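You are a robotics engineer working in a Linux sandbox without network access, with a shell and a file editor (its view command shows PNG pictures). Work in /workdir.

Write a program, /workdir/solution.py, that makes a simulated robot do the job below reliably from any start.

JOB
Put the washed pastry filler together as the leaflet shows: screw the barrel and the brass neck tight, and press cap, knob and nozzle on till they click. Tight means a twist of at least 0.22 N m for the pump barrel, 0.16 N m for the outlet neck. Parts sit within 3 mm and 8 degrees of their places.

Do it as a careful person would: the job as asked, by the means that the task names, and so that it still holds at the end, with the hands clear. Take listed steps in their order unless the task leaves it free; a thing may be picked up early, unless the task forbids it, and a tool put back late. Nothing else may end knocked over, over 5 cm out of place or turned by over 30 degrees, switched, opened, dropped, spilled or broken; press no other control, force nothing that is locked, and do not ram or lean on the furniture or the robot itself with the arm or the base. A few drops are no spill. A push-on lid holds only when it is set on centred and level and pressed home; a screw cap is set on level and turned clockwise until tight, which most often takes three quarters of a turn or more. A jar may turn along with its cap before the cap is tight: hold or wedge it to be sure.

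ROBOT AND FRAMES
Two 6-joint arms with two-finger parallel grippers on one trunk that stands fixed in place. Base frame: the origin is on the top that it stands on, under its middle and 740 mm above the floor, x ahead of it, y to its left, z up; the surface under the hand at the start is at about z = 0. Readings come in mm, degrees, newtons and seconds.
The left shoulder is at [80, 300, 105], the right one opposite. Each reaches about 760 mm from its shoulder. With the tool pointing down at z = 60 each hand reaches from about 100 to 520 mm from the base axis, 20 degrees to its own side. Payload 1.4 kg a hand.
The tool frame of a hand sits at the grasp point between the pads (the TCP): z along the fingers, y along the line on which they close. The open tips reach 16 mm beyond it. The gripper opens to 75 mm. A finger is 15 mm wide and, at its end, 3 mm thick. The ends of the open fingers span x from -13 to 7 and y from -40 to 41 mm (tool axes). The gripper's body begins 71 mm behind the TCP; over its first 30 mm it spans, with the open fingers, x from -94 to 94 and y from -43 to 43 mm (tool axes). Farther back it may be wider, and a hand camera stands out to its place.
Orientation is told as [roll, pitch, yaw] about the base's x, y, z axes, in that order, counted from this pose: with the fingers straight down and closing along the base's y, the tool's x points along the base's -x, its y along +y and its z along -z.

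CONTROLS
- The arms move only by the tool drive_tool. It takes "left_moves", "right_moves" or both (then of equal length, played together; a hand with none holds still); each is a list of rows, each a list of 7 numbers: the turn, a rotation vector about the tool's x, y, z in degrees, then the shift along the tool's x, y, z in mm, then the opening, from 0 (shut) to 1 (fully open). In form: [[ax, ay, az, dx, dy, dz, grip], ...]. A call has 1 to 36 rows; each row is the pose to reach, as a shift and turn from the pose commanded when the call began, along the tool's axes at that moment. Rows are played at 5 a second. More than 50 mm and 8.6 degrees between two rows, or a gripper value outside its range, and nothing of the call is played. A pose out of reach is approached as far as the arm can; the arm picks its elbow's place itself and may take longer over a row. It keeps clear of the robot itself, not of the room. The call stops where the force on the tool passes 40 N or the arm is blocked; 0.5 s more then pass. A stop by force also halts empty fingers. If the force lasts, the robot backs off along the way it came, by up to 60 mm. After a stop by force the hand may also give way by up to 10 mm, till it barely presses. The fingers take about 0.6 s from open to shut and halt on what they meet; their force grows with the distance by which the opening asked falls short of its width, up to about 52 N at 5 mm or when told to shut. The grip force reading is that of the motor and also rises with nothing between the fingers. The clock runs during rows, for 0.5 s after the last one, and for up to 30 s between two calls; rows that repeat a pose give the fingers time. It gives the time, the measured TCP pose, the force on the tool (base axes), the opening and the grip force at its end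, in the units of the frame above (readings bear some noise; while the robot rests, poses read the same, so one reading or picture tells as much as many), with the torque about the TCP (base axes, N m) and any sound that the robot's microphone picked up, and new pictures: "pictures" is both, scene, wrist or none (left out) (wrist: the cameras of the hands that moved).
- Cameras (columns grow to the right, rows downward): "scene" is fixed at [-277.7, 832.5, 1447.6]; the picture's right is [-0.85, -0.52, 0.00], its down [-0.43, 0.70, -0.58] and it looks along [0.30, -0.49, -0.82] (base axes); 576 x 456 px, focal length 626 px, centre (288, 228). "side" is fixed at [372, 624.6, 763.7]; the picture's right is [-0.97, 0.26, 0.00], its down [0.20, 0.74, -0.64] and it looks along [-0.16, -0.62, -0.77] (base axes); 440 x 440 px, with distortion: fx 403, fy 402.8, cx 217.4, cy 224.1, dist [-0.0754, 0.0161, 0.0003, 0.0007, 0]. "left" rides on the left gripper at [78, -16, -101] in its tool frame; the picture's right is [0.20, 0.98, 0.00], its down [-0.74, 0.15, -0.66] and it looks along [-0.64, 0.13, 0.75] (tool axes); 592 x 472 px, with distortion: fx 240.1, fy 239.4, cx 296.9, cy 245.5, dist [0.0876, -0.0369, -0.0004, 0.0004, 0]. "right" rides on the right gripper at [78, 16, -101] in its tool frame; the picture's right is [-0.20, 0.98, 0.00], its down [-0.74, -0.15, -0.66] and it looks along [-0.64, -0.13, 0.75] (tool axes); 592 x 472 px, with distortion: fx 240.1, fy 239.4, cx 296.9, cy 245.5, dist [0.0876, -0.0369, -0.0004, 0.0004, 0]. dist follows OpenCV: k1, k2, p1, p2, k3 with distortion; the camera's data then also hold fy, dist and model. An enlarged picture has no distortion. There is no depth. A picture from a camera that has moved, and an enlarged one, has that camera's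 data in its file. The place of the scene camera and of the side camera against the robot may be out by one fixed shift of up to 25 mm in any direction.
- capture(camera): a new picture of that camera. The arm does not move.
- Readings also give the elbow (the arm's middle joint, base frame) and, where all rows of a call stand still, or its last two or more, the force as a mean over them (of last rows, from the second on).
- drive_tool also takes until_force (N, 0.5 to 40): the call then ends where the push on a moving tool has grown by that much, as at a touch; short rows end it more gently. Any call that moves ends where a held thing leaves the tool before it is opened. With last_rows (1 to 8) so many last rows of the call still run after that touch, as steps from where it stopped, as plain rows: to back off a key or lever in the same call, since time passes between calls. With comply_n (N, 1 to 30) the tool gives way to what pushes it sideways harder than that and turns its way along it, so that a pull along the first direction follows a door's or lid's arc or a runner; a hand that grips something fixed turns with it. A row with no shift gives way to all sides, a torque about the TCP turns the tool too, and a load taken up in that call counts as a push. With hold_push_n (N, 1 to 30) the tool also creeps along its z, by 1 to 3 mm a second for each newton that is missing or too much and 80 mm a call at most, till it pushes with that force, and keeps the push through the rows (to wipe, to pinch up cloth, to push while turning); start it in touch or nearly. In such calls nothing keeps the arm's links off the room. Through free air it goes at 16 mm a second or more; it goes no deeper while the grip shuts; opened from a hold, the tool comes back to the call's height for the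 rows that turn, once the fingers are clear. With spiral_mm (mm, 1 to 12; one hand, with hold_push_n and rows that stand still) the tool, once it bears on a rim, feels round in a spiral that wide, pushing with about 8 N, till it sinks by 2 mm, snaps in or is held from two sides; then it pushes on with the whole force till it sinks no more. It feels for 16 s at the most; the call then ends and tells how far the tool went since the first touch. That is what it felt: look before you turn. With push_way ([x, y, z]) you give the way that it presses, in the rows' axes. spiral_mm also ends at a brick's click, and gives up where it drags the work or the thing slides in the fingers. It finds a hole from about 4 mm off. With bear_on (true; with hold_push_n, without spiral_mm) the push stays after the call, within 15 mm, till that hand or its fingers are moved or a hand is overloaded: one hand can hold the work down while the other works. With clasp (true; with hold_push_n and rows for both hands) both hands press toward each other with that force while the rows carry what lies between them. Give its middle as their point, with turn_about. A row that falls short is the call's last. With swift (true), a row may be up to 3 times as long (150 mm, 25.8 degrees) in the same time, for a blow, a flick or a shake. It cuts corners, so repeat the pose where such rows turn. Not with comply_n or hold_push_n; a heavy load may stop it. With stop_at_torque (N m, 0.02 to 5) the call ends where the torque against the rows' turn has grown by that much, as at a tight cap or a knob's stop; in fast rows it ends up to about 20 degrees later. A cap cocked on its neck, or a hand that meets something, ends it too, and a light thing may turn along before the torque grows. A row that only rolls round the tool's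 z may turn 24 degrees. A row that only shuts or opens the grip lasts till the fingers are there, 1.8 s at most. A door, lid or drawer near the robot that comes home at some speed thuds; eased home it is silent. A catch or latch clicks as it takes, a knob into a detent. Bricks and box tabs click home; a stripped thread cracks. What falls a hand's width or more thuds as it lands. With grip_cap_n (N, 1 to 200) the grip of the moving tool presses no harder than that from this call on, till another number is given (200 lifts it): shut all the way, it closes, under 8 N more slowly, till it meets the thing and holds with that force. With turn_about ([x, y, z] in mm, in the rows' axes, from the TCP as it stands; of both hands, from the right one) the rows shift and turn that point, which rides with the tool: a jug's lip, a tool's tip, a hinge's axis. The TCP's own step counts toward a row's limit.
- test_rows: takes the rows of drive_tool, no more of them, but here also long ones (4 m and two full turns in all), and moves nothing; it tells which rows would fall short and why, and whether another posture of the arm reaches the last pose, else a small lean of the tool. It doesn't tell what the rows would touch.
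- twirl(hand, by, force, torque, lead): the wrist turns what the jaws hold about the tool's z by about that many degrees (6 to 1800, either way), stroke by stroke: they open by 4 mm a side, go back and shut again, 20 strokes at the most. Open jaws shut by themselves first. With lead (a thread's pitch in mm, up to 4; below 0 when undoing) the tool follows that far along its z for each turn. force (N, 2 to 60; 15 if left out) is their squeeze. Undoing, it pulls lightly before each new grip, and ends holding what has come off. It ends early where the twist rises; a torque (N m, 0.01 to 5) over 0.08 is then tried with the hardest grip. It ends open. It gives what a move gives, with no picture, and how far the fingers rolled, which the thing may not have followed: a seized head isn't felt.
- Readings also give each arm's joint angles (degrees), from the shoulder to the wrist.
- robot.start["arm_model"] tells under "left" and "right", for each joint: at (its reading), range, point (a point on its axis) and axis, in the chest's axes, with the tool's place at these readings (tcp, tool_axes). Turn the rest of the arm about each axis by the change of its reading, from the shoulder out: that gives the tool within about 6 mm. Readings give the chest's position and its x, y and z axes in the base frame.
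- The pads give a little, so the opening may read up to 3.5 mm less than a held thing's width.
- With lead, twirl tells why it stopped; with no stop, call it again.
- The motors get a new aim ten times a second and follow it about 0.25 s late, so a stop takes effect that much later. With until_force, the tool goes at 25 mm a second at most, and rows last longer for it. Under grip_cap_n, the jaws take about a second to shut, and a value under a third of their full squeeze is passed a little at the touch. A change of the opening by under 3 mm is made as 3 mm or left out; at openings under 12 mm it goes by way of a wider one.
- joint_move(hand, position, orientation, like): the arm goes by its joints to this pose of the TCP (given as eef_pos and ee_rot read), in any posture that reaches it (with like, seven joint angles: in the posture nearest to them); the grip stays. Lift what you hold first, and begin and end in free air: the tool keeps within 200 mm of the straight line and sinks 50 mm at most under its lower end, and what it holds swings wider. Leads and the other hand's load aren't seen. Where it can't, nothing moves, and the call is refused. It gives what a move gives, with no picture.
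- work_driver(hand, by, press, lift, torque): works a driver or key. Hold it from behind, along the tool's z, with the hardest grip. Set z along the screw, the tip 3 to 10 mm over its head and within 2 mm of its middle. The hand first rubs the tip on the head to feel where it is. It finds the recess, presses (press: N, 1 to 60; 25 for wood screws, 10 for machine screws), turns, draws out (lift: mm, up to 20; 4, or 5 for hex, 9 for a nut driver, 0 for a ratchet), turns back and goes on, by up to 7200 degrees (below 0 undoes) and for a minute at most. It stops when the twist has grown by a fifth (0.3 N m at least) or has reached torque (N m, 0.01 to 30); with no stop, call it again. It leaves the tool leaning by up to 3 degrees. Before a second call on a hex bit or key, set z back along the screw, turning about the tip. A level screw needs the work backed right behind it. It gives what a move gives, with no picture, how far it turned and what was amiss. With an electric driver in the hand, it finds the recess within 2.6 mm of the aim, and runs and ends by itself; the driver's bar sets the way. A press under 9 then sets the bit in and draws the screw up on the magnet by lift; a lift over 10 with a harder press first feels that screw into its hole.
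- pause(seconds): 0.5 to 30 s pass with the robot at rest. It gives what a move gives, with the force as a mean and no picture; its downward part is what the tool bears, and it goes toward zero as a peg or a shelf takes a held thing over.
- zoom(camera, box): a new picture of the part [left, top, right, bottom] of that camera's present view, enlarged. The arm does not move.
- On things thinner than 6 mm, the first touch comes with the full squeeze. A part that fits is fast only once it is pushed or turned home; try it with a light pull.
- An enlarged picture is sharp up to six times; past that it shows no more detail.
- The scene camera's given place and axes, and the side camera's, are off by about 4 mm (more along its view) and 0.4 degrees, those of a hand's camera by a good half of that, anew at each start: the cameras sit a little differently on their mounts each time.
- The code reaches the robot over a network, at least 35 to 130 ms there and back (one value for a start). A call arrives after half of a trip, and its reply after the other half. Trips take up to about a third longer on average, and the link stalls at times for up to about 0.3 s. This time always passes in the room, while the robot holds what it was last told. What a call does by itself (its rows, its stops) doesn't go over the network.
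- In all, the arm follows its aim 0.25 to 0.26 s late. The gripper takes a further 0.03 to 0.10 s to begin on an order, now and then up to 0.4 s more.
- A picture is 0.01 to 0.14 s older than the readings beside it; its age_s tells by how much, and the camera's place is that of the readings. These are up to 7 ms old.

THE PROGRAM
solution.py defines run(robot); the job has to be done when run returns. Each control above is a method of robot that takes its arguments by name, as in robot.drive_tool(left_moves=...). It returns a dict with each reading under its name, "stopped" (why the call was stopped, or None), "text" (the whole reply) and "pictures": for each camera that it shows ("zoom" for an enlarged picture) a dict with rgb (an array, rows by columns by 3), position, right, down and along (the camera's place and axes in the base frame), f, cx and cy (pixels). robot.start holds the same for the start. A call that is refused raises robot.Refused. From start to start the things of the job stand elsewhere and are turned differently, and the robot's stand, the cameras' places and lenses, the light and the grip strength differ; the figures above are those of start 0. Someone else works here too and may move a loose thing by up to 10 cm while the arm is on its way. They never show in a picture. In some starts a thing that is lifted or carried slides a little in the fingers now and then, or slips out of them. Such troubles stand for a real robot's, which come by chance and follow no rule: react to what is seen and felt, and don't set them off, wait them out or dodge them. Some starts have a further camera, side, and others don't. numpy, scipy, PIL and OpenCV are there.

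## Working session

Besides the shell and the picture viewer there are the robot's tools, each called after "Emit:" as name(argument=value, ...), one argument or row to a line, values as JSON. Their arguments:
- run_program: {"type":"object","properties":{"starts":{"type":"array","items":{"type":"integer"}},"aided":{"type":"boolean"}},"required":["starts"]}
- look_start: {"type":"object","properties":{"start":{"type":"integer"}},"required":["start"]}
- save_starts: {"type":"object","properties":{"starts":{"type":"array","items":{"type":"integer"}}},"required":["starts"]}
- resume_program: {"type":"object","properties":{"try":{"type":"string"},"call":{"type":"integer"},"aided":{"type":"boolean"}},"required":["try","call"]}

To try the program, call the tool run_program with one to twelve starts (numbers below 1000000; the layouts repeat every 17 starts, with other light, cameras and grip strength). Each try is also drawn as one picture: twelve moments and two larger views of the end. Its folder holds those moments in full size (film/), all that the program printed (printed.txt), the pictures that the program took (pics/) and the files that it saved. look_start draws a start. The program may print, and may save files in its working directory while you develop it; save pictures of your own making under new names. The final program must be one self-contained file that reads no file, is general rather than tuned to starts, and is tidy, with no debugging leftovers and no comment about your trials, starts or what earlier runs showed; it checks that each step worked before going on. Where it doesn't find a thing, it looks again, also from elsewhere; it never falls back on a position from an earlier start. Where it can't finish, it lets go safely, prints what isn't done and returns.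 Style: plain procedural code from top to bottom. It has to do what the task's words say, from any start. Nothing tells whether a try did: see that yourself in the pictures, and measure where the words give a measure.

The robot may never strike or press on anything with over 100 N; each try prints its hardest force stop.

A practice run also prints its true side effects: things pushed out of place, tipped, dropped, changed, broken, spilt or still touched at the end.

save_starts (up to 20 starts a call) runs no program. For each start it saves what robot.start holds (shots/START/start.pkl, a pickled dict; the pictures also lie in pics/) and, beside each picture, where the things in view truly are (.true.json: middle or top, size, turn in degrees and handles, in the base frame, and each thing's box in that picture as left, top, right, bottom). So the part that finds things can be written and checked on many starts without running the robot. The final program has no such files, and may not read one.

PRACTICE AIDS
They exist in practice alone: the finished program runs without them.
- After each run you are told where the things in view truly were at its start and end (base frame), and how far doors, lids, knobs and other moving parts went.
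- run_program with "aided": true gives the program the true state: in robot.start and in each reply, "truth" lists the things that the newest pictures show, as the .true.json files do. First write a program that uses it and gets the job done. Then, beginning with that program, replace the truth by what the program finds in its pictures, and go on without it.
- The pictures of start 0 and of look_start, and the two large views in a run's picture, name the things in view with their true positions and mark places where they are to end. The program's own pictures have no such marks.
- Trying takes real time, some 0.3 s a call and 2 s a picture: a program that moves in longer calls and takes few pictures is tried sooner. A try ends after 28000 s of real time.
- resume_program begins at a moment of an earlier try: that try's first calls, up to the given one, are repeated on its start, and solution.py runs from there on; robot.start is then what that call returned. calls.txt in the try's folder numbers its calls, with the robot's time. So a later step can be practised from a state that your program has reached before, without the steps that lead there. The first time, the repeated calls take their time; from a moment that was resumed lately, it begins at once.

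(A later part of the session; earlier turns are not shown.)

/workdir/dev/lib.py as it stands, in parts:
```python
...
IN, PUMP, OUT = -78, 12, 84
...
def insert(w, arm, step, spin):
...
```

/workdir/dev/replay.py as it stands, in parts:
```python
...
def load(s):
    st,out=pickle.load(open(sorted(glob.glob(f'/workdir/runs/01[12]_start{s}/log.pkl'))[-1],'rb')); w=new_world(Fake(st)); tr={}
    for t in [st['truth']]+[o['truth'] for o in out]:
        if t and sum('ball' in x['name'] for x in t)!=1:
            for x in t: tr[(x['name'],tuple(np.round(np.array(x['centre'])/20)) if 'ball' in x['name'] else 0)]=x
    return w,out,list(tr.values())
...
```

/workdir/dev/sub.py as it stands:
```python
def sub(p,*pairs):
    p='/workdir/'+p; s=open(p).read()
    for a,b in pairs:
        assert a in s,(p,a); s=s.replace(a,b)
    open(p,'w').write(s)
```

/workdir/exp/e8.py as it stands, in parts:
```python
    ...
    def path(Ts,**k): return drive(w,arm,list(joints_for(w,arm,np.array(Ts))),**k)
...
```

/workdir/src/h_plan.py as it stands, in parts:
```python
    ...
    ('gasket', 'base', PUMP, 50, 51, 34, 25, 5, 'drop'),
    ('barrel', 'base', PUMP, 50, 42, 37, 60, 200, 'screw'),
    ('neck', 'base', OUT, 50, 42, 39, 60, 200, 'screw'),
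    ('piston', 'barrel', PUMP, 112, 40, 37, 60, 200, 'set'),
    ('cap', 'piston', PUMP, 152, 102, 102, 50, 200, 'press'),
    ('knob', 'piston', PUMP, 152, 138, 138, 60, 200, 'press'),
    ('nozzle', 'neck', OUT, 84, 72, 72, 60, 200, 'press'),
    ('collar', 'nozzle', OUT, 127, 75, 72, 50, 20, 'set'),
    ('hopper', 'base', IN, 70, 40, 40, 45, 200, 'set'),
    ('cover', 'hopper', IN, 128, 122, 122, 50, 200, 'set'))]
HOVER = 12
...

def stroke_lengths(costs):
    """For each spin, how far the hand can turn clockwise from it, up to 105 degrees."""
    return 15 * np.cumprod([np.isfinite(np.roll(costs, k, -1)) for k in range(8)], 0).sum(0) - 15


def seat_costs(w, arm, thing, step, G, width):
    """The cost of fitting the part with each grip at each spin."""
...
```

```bash
cd /workdir && for r in 012_start4 012_start10 011_start0 010_start0 014_start3 019_start3 020_start3; do echo $r; tail -n 2 runs/$r/log.txt | cut -c1-150; tail -n 1 runs/$r/calls.txt | cut -c1-150; done; grep CP runs/020_start3/log.txt; cat exp/r.py; ls runs/020_start3 runs/020_start3/cp; tail -n 30 runs/020_start3/log.txt | cut -c1-200
```

```text
012_start4
16 20.0 s drive_tool
012_start10
56 69.4 s zoom
011_start0
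55 55.0 s drive_tool
010_start0
rot [ 335.7 -485.6   16.3] e [-3.6  1.  19.5] dq [ 0.25 -4.94  3.33 -0.64  0.35 -1.58] F [13.37  2.01 27.55] [-0.03, -0.27, 0.1] 
up [ 338.5 -486.9   23.9] e [-0.8 -0.3 -2.9] dq [-0.43 -3.56  5.07 -4.94 -1.02 -1.43] F [ 0.98  0.01 -2.03] [-0.03, 0.0, 0.05] 
60 96.2 s drive_tool
014_start3
[261|645]   see barrel (np.float64(0.16), np.float64(0.96), np.float64(2.1), array([-1.9,  1.6, -2.3,  2.3,  0.7, -0. ])) ['pump board'] [ -1.    0.7 
[261|645] == CP 261 barrel end
261 491.8 s zoom
019_start3
[509|1065]   true [345 -69  64] yaw -127 tilt 0
[509|1065] == CP 509 neck end
509 760.3 s zoom
020_start3
[597|1100] inc 16 140.90 tq 1.24 lag6 7.86 ()
[598|1102]   true t [345   3  76] yaw 172 tilt 0 [345  15  25] yaw -90 tilt 0
600 911.6 s drive_tool
[540|922] == CP 540 neck near
[592|1087] == CP 592 barrel near
def run(robot):
    w=restore(robot,'/workdir/runs/%s/cp/%04d.pkl'%(RUN,CALL))
    for step in STEPS[FIRST:LAST]:
        if not do_step(w,step): print('failed',step.name); break
    checkpoint(w,step,'end')
runs/020_start3:
calls.txt
cp
film
film.png
log.txt
ov
pics
printed.txt
q.txt
solution.py
st

runs/020_start3/cp:
0540.pkl
0592.pkl
[556|971]   true t [345 -69  62] yaw -135 tilt 0 [345  15  25] yaw -90 tilt 0
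[557|973]   true t [345 -69  62] yaw -135 tilt 0 [345  15  25] yaw -90 tilt 0
[563|991]   see barrel (0.38 0.89 0.59 [-0.06 -0.01 0.09 -0.16 0.11 0.00]) 2 [-0.3  0.1  0.1] tilt 0/0
[564|992]    reach [0.3 0.5 -1.0]
[565|995]    reach [0.2 1.5 -3.0]
[566|996]    reach [1.1 0.4 -0.4]
[568|1012] stroke 45.69 tq 0.04 lag6 1.05 ()
[569|1014]   true t [345   3  77] yaw -42 tilt 0 [345  15  25] yaw -90 tilt 0
[572|1025]    reach [2.1 0.3 0.9]
[573|1026]    reach [1.6 0.3 0.8]
[574|1028]    reach [1.2 0.7 0.6]
[576|1045] stroke 45.76 tq 0.07 lag6 1.03 ()
[577|1047]   true t [345   3  77] yaw -147 tilt 0 [345  15  25] yaw -90 tilt 0
[580|1059]    reach [2.7 0.6 -0.9]
[581|1060]    reach [2.2 0.2 -0.7]
[582|1061]    reach [0.21 0.01 -0.84]
[584|1071] STOP drive_tool stopped in row 7 (left hand): the torque grew by the amount asked; the commanded pose is now the measured one
[584|1071] stroke 119.12 tq -0.41 lag6 0.47 (stopped in row 7 (left hand): the torque grew by the amount asked; the commanded pose is now the measured one)
[585|1073]   true t [345   3  76] yaw -180 tilt 0 [345  15  25] yaw -90 tilt 0
[588|1080]    reach [1.3 0.9 -1.7]
[589|1081]    reach [3.6 0.4 3.3]
[590|1082]    reach [-0.7 2.3 -0.5]
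[591|1083]    reach [-0.71 0.16 -0.67]
[592|1087] == CP 592 barrel near
[593|1089] inc 4 148.38 tq 0.47 lag6 3.60 ()
[594|1092] inc 8 145.66 tq 0.68 lag6 4.69 ()
[595|1095] inc 12 143.11 tq 0.92 lag6 6.13 ()
[596|1096]   true t [345   3  76] yaw 174 tilt 0 [345  15  25] yaw -90 tilt 0
[597|1100] inc 16 140.90 tq 1.24 lag6 7.86 ()
[598|1102]   true t [345   3  76] yaw 172 tilt 0 [345  15  25] yaw -90 tilt 0tail: cannot open 'runs/012_start4/log.txt' for reading: No such file or directory
tail: cannot open 'runs/012_start10/log.txt' for reading: No such file or directory
tail: cannot open 'runs/011_start0/log.txt' for reading: No such file or directory
```

```bash
cd /workdir && ls; ls start0 start0/pics; ls shots | head -30; python3 -c "
import json;d=json.load(open('shots/3/pics/000_scene.true.json')) if __import__('os').path.exists('shots/3/pics/000_scene.true.json') else None
print(json.dumps(d)[:3000])"
```

```text
build.py
dev
exp
pics
runs
shots
solution.py
src
start0
start0:
pics

start0/pics:
000_left.json
000_left.png
000_right.json
000_right.png
000_scene.json
000_scene.png
000_side.json
000_side.png
0
1
10
11
12
13
14
15
16
2
3
4
5
6
7
8
9
{"time_s": 0.0, "things": [{"name": "valve ball", "centre": [265.0, 204.0, 27.0], "size": [16.0, 16.0, 16.0], "yaw": -91.0, "tilt": 0, "foot_top_z": [19.0, 35.0], "box": [212, 341, 223, 352]}, {"name": "valve ball", "centre": [266.0, 254.0, 27.0], "size": [16.0, 16.0, 16.0], "yaw": -91.0, "tilt": 0, "foot_top_z": [19.0, 35.0], "box": [193, 365, 204, 376]}, {"name": "valve cage", "centre": [313.0, 277.0, 35.0], "size": [24.0, 24.0, 46.0], "yaw": 78.0, "tilt": 0, "foot_top_z": [12.0, 58.0], "box": [154, 352, 172, 382]}, {"name": "hopper", "centre": [412.0, 204.0, 56.0], "size": [76.0, 76.0, 88.0], "yaw": -117.0, "tilt": 0, "foot_top_z":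 [12.0, 100.0], "box": [111, 266, 163, 325]}, {"name": "hopper cover", "centre": [411.0, 354.0, 27.0], "size": [80.0, 80.0, 30.0], "yaw": 151.0, "tilt": 0, "foot_top_z": [12.0, 42.0], "box": [46, 362, 105, 411]}, {"name": "gasket", "centre": [325.0, 213.0, 23.0], "size": [39.0, 39.0, 5.0], "yaw": -91.0, "tilt": 0, "foot_top_z": [20.0, 25.0], "box": [169, 328, 195, 349]}, {"name": "piston", "centre": [457.0, -182.0, 70.0], "size": [29.0, 29.0, 115.0], "yaw": 178.0, "tilt": 0, "foot_top_z": [12.0, 127.0], "box": [236, 145, 249, 193]}, {"name": "drip collar", "centre": [250.0, -373.0, 15.0], "size": [54.0, 54.0, 13.0], "yaw": -76.0, "tilt": 18, "foot_top_z": [-2.0, 31.0], "box": [353, 166, 378, 179]}, {"name": "pump barrel", "centre": [387.0, -151.0, 32.0], "size": [40.0, 40.0, 75.0], "yaw": 109.0, "tilt": 90, "foot_top_z": [12.0, 52.0], "box": [244, 191, 282, 213]}, {"name": "barrel cap", "centre": [213.0, -281.0, 17.0], "size": [49.0, 49.0, 16.0], "yaw": 16.0, "tilt": 25, "foot_top_z": [-3.0, 37.0], "box": [354, 186, 378, 209]}, {"name": "plunger knob", "centre": [411.0, -329.0, 25.0], "size": [32.0, 32.0, 25.0], "yaw": -33.0, "tilt": 0, "foot_top_z": [12.0, 37.0], "box": [285, 154, 299, 168]}, {"name": "outlet neck", "centre": [213.0, -123.0, 16.0], "size": [32.0, 32.0, 45.0], "yaw": -20.0, "tilt": 90, "foot_top_z": [0.0, 32.0], "box": [323, 229, 346, 250]}, {"name": "nozzle", "centre": [440.0, -235.0, 23.0], "size": [23.0, 23.0, 55.0], "yaw": -104.0, "tilt": 90, "foot_top_z": [7.0, 40.0], "box": [248, 169, 271, 185]}, {"name": "hopper board", "centre": [351.0, 273.0, 12.0], "size": [200.0, 250.0, 23.0], "yaw": -91.0, "tilt": 0, "foot_top_z": [0.0, 23.0], "box": [39, 308, 241, 456]}, {"name": "pump board", "centre": [340.0, -255.0, 11.0], "size": [210.0, 240.0, 21.0], "yaw":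 -90.0, "tilt": 0, "foot_top_z": [0.0, 21.0], "box": [248, 156, 374, 232]}, {"name": "pastry filler base", "centre": [345.0, 15.0, 25.0], "size": [244.0, 120.0, 50.0], "yaw": -90.0, "tilt": 0, "foot_top_z": [0.0, 50.0], "box": [172, 211, 298, 315]}]}
```

```bash
cd /workdir && ls -t pics | head -60 | tr '\n' ' '; cat runs/020_start3/printed.txt | tail -20 | cut -c1-600
```

```text
(no output)
```

View /workdir/runs/020_start3/film.png

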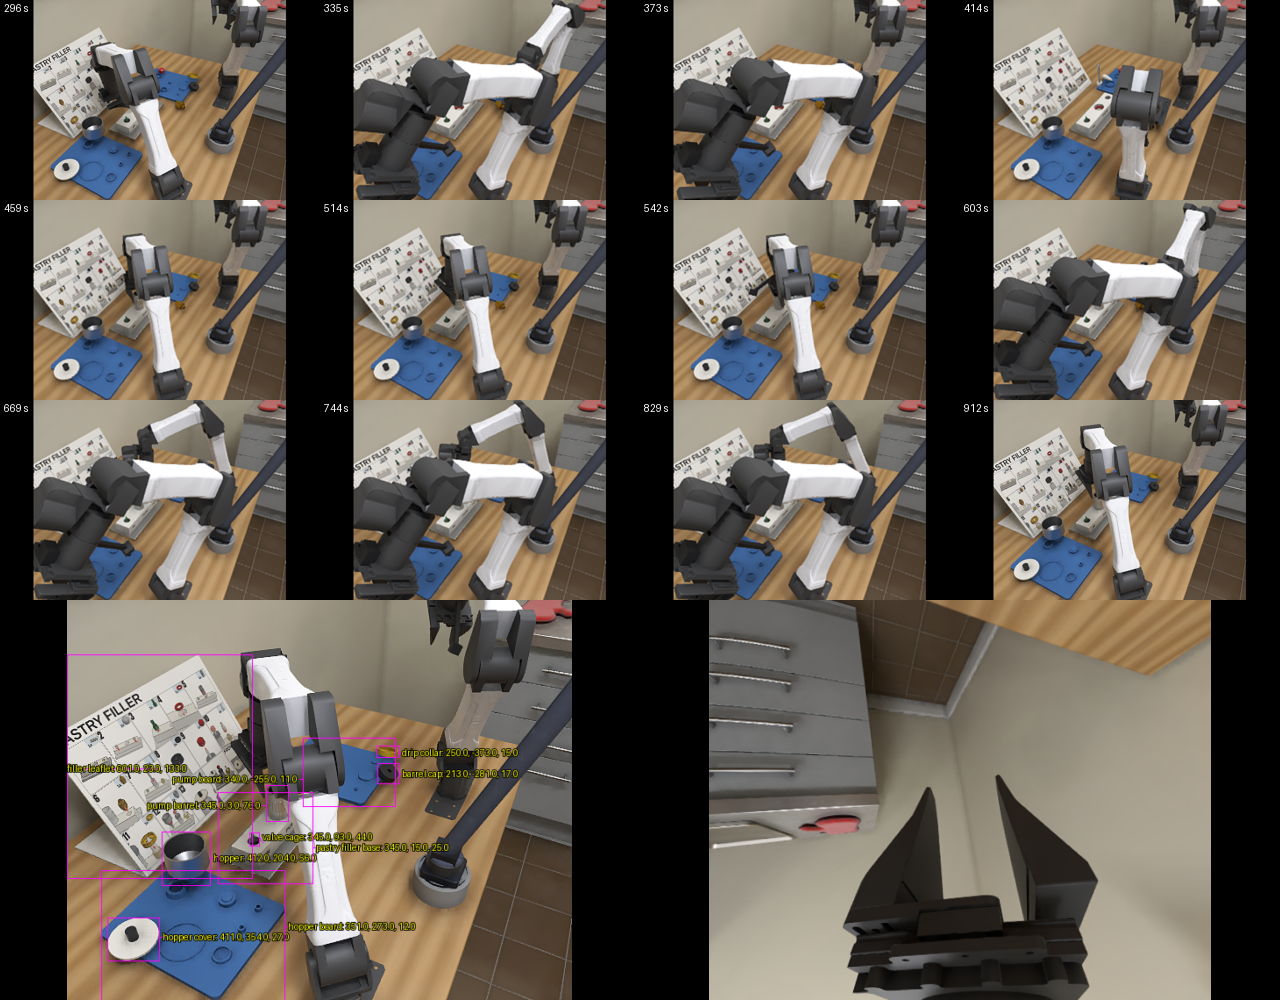

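```bash
cd /workdir && cp -r src src_bak1 && python3 - <<'EOF'
import sys; sys.path.insert(0,'dev')
from sub import sub
sub('src/h_plan.py',
("""    ('barrel', 'base', PUMP, 50, 42, 37, 60, 200, 'screw'),
    ('neck', 'base', OUT, 50, 42, 39, 60, 200, 'screw'),
    ('piston', 'barrel', PUMP, 112, 40, 37, 60, 200, 'set'),
    ('cap', 'piston', PUMP, 152, 102, 102, 50, 200, 'press'),
    ('knob', 'piston', PUMP, 152, 138, 138, 60, 200, 'press'),
    ('nozzle', 'neck', OUT, 84, 72, 72, 60, 200, 'press'),
    ('collar', 'nozzle', OUT, 127, 75, 72, 50, 20, 'set'),
    ('hopper', 'base', IN, 70, 40, 40, 45, 200, 'set'),
    ('cover', 'hopper', IN, 128, 122, 122, 50, 200, 'set'))]""",
"""    ('barrel', 'base', PUMP, 50, 45, 38.5, 60, 200, 'screw'),
    ('neck', 'base', OUT, 50, 45, 39.5, 60, 200, 'screw'),
    ('piston', 'barrel', PUMP, 113.5, 40, 39, 60, 200, 'set'),
    ('cap', 'piston', PUMP, 144, 104, 103.5, 50, 200, 'press'),
    ('knob', 'piston', PUMP, 154, 140, 140, 60, 200, 'press'),
    ('nozzle', 'neck', OUT, 84.5, 72.5, 72.5, 60, 200, 'press'),
    ('collar', 'nozzle', OUT, 127.5, 75, 72.5, 50, 20, 'set'),
    ('hopper', 'base', IN, 50, 40, 40, 45, 200, 'set'),
    ('cover', 'hopper', IN, 128, 122, 122, 50, 200, 'set'))]"""),
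("""def stroke_lengths(costs):
    \"\"\"For each spin, how far the hand can turn clockwise from it, up to 105 degrees.\"\"\"
    return 15 * np.cumprod([np.isfinite(np.roll(costs, k, -1)) for k in range(8)], 0).sum(0) - 15


""",""))
EOF
sed -n 1,200p runs/019_start3/log.txt | cut -c1-170 | grep -v reach | head -70
```

```text
[196|154] == CP 196 barrel 
[201|171] ribs 2.11
[201|171] inspect barrel 0 0.53 [-0.1  0.3 -0.2] tilt 90/90
[201|179] plan barrel right lean -114 G [-6.0 0.0 11.2] first 9.00 last inf onward 38.19 47
[204|198]   see barrel (0.33 1 0.06 [-0.03 0.12 -0.17 0.45 0.24 0.00]) 2 [ 0.1  0.2 -0.3] tilt 90/90
[207|203]   see barrel (0.30 1 0.77 [0.23 0.25 -0.08 -0.11 -0.01 -0.02]) 1 [ 0.   0.2 -0.4] tilt 90/90
[208|206]   close barrel [0.07 -0.18 -0.09 -0.18 0.17 -0.17]
[209|209]   gap 39.80 40
[211|213]   see barrel (0.39 1.00 0.72 [-1.5 -0.1 0.8 -0.0 -0.2 0.0]) 2 [ 0.2 -0.1 -0.1] tilt 91/91
[211|214]   set down [130.0 -97.5 20.0] 0 38.43
[213|221]   see barrel (0.23 0.99 0.02 [0.01 -0.00 -0.00 0.03 0.13 0.00]) 2 [ 0.4 -1.  -0. ] tilt 92/92
[213|222]   see barrel (0.23 1.00 0.00 [0.02 -0.00 0.01 0.05 0.14 0.01]) 2 [ 0.4 -1.  -0. ] tilt 92/92
[217|234] STOP drive_tool stopped in row 5 (right hand): the force on the tool changed by as much as was asked; the commanded pose now lies on the row's line, as far alon
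[219|239] == CP 219 barrel 
[223|248] inspect barrel 0 0 None
[233|281] ribs -4.09
[233|281] inspect barrel 150 0.50 [-1.1  1.1 -1.8] tilt 89/90
[233|282] plan barrel left lean 44 G [1.4 0.0 52.9] first 8.86 last 9.64 onward 9.64 0
[237|300]   see barrel (0.26 1 6.70 [3.8 -1.6 -0.9 -0.2 -1.2 0.1]) 1 [-1.1  1.1 -1.8] tilt 89/90
[238|302] == CP 238 barrel 
[243|320] ribs -3.83
[243|320] inspect barrel 0 0.45 [ 0.9 -0.8 -0. ] tilt 90/90
[243|321] plan barrel left lean 44 G [1.4 0.0 52.9] first 8.10 last 9.62 onward 9.62 0
[247|338]   see barrel (0.30 1 4.14 [1.0 0.9 -0.2 1.2 2.2 0.1]) 1 [ 1.2 -0.4  2. ] tilt 87/90
[251|345]   see barrel (0.35 1 1.21 [0.37 -0.27 -0.39 0.06 -0.37 0.04]) 1 [ 1.3 -0.6  2.1] tilt 88/90
[255|351]   close barrel [-2.4 0.5 0.2 -0.1 -0.4 0.1]
[256|353]   gap 39.00 40
[258|357]   see barrel (0.36 1.00 0.78 [0.5 -0.3 -0.3 -0.5 -2.4 0.0]) 1 [ 1.1 -0.2  0.7] tilt 88/88
[264|372]   see barrel (0.51 1.00 0.19 [-0.14 -0.18 0.11 -0.13 0.06 -0.02]) 3 [-0.9  1.  -0.8] tilt 0/0
[264|373]   over seat [0.2 1.1 -1.4 -0.0 0.2 -0.1]
[269|382]   see barrel (0.51 1.00 0.03 [0.11 -0.05 0.04 -0.02 -0.09 -0.01]) 2 [-0.5  0.2 -0.6] tilt 0/0
[269|382]   over seat [0.1 1.6 0.8 0.2 0.2 -0.0]
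[269|382] == CP 269 barrel held 285
[271|388]   probe 3.67 [-5.2 0.4 4.9]
[272|390]   down 4.86 [-6.4 2.5 5.1] ()
[273|392]   true in [345   3  86] yaw -174 tilt 1 [345  15  25] yaw -90 tilt 0
[277|405]   see barrel (0.18 0.88 4.29 [0.1 -0.4 3.9 -0.5 0.3 0.0]) 2 [-0.   0.  -8.4] tilt 0/0
[277|405]   true [345   3  83] yaw -173 tilt 0
[277|405] stroke left -10 150.00 45.00 [-1.5 0.0 52.8]
[280|416]   see barrel (0.30 0.88 5.15 [0.3 -0.0 3.4 0.9 -0.8 -0.0]) 2 [-0.5  0.1 -5.1] tilt 1/0
[283|420] == CP 283 barrel screw
[286|430]   turn 112.50 [1.4 -1.5 1.6] [0.01 0.14 0.08] [0.2 -0.0 0.1 0.1 0.6 1.3] ()
[287|432]   true turn [345   3  82] yaw 149 tilt 0 [345  15  25] yaw -90 tilt 0
[288|437]   turn 75.00 [1.1 0.8 0.0] [0.16 0.39 0.06] [0.1 -0.1 0.1 0.7 0.3 1.4] ()
[289|438]   true turn [345   3  82] yaw 111 tilt 0 [345  15  25] yaw -90 tilt 0
[290|442]   turn 45.00 [-5.3 4.8 0.6] [-0.15 -0.21 0.05] [0.0 -0.4 0.4 0.3 0.0 1.0] ()
[291|444]   true turn [345   3  82] yaw 81 tilt 0 [345  15  25] yaw -90 tilt 0
[298|463]   turn 112.50 [-0.9 1.7 4.3] [0.02 0.04 0.10] [0.2 0.2 -0.0 -0.0 0.6 1.2] ()
[299|465]   true turn [345   3  82] yaw 44 tilt 0 [345  15  25] yaw -90 tilt 0
[300|469]   turn 75.00 [4.1 -1.6 6.9] [0.05 0.26 0.11] [0.1 -0.1 0.2 0.3 0.4 1.3] ()
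[301|470]   true turn [345   3  81] yaw 6 tilt 0 [345  15  25] yaw -90 tilt 0
[302|474]   turn 45.00 [-3.6 2.7 0.3] [0.33 0.30 0.06] [0.1 -0.0 0.1 0.3 0.2 1.0] ()
[303|476]   true turn [345   3  81] yaw -24 tilt 0 [345  15  25] yaw -90 tilt 0
[309|494]   turn 112.50 [-2.4 2.1 3.9] [0.06 -0.06 0.07] [0.1 0.0 0.3 -0.2 0.3 1.0] ()
[310|495]   true turn [345   3  81] yaw -61 tilt 0 [345  15  25] yaw -90 tilt 0
[311|499]   turn 75.00 [4.5 -3.3 6.9] [0.03 0.33 0.11] [0.1 0.1 0.0 0.4 0.4 1.3] ()
[312|501]   true turn [345   3  81] yaw -99 tilt 0 [345  15  25] yaw -90 tilt 0
[313|505]   turn 45.00 [0.2 0.0 3.1] [0.39 0.33 0.09] [0.1 -0.1 0.3 0.2 0.4 1.2] ()
[314|506]   true turn [345   3  81] yaw -130 tilt 0 [345  15  25] yaw -90 tilt 0
[319|521]   turn 112.50 [0.4 -1.4 5.9] [0.15 0.03 0.05] [0.2 0.1 0.3 -0.1 0.5 1.3] ()
[320|522]   true turn [345   3  81] yaw -166 tilt 0 [345  15  25] yaw -90 tilt 0
[321|528]   turn 75.00 [0.1 1.8 3.9] [0.11 0.21 0.08] [0.1 -0.0 0.2 0.4 0.4 1.2] ()
[322|530]   true turn [345   3  80] yaw 156 tilt 0 [345  15  25] yaw -90 tilt 0
[323|534]   turn 45.00 [-1.4 3.6 0.5] [0.09 0.47 0.11] [0.1 -0.0 0.1 0.5 0.1 1.2] ()
[324|535]   true turn [345   3  80] yaw 126 tilt 0 [345  15  25] yaw -90 tilt 0
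[330|553]   turn 112.50 [-1.3 1.5 3.2] [0.13 -0.02 0.08] [0.1 0.1 0.0 0.1 0.4 1.2] ()
[331|554]   true turn [345   3  80] yaw 89 tilt 0 [345  15  25] yaw -90 tilt 0
[332|560]   turn 75.00 [-3.8 4.9 -0.2] [-0.10 0.12 0.11] [0.04 -0.13 0.22 0.18 0.34 0.93] ()
[333|561]   true turn [345   3  80] yaw 51 tilt 0 [345  15  25] yaw -90 tilt 0
[334|565]   turn 45.00 [-1.3 1.7 0.6] [0.42 0.43 0.05] [0.1 0.1 -0.1 0.6 0.5 1.3] ()
```

```bash
cd /workdir && sed -n '/^\[211/,/^\[219/p' runs/019_start3/log.txt | cut -c1-260; awk '$1>=211 && $1<=219 {print $1,$2,$13,$14,$15,$16,$17,$18,$19,"F",$20,$21,$22}' runs/019_start3/q.txt; python3 - <<'EOF'
import pickle
for n in (213,221,223,233):
    try:
        d=pickle.load(open('/workdir/runs/019_start3/st/%03d.pkl'%n,'rb')); print(n,d[-1]['barrel'], d[2]['barrel']['T'] is not None and d[2]['barrel']['T'][:3,2:].round(2).T)
    except Exception as e: print(n,e)
EOF
```

```text
[211|213]   see barrel (0.39 1.00 0.72 [-1.5 -0.1 0.8 -0.0 -0.2 0.0]) 2 [ 0.2 -0.1 -0.1] tilt 91/91
[211|214]   set down [130.0 -97.5 20.0] 0 38.43
[213|221]   see barrel (0.23 0.99 0.02 [0.01 -0.00 -0.00 0.03 0.13 0.00]) 2 [ 0.4 -1.  -0. ] tilt 92/92
[213|222]   see barrel (0.23 1.00 0.00 [0.02 -0.00 0.01 0.05 0.14 0.01]) 2 [ 0.4 -1.  -0. ] tilt 92/92
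[214|226]    reach [-1.8 -4.9 -2.2]
[215|228]    reach [-0.1 -1.6 -1.2]
[216|230]    reach [0.46 0.47 -0.02]
[217|234] STOP drive_tool stopped in row 5 (right hand): the force on the tool changed by as much as was asked; the commanded pose now lies on the row's line, as far along as the tool got
[219|239] == CP 219 barrel 
212 drive_tool 70.4 -20.6 0.0 134.3 45.0 84.3 -17.2 F 1.1 2.3 -2.3
214 drive_tool 70.1 -18.1 0.0 141.3 35.8 83.6 -17.8 F -0.7 -0.7 -2.2
215 drive_tool 69.9 -18.2 0.0 141.3 34.9 83.4 -17.8 F -0.2 2.5 -1.6
216 drive_tool 70.1 -18.6 0.0 141.3 34.5 83.4 -17.7 F 0.7 2.8 -1.9
217 drive_tool 70.1 -17.8 0.0 142.8 32.7 83.5 -17.7 F 0.0 -1.2 0.7
218 drive_tool 70.0 -17.9 0.0 142.7 32.7 83.5 -17.7 F -0.2 -0.5 0.9
219 drive_tool 70.1 -21.1 0.0 133.7 44.8 83.4 -17.9 F -0.1 -0.5 -1.7
213 {'name': 'pump barrel', 'centre': [128.0, -65.0, 61.0], 'size': [40.0, 40.0, 75.0], 'yaw': 104.0, 'tilt': 92, 'foot_top_z': [39.0, 82.0]} [[-0.92  0.    0.4 ]
 [11.3  -0.03  0.06]]
221 {'name': 'pump barrel', 'centre': [126.0, -61.0, 20.0], 'size': [40.0, 40.0, 75.0], 'yaw': -180.0, 'tilt': 90, 'foot_top_z': [-3.0, 43.0]} [[ -0.     1.    -0.  ]
 [129.78 -98.36  20.42]]
223 {'name': 'pump barrel', 'centre': [126.0, -61.0, 20.0], 'size': [40.0, 40.0, 75.0], 'yaw': -180.0, 'tilt': 90, 'foot_top_z': [-3.0, 43.0]} [[ -0.     1.    -0.  ]
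 [129.78 -98.36  20.42]]
233 {'name': 'pump barrel', 'centre': [126.0, -61.0, 20.0], 'size': [40.0, 40.0, 75.0], 'yaw': -180.0, 'tilt': 90, 'foot_top_z': [-3.0, 43.0]} [[-3.0000e-02 -1.0000e+00 -5.0000e-02]
 [ 1.4052e+02 -2.1790e+01  1.7830e+01]]
```

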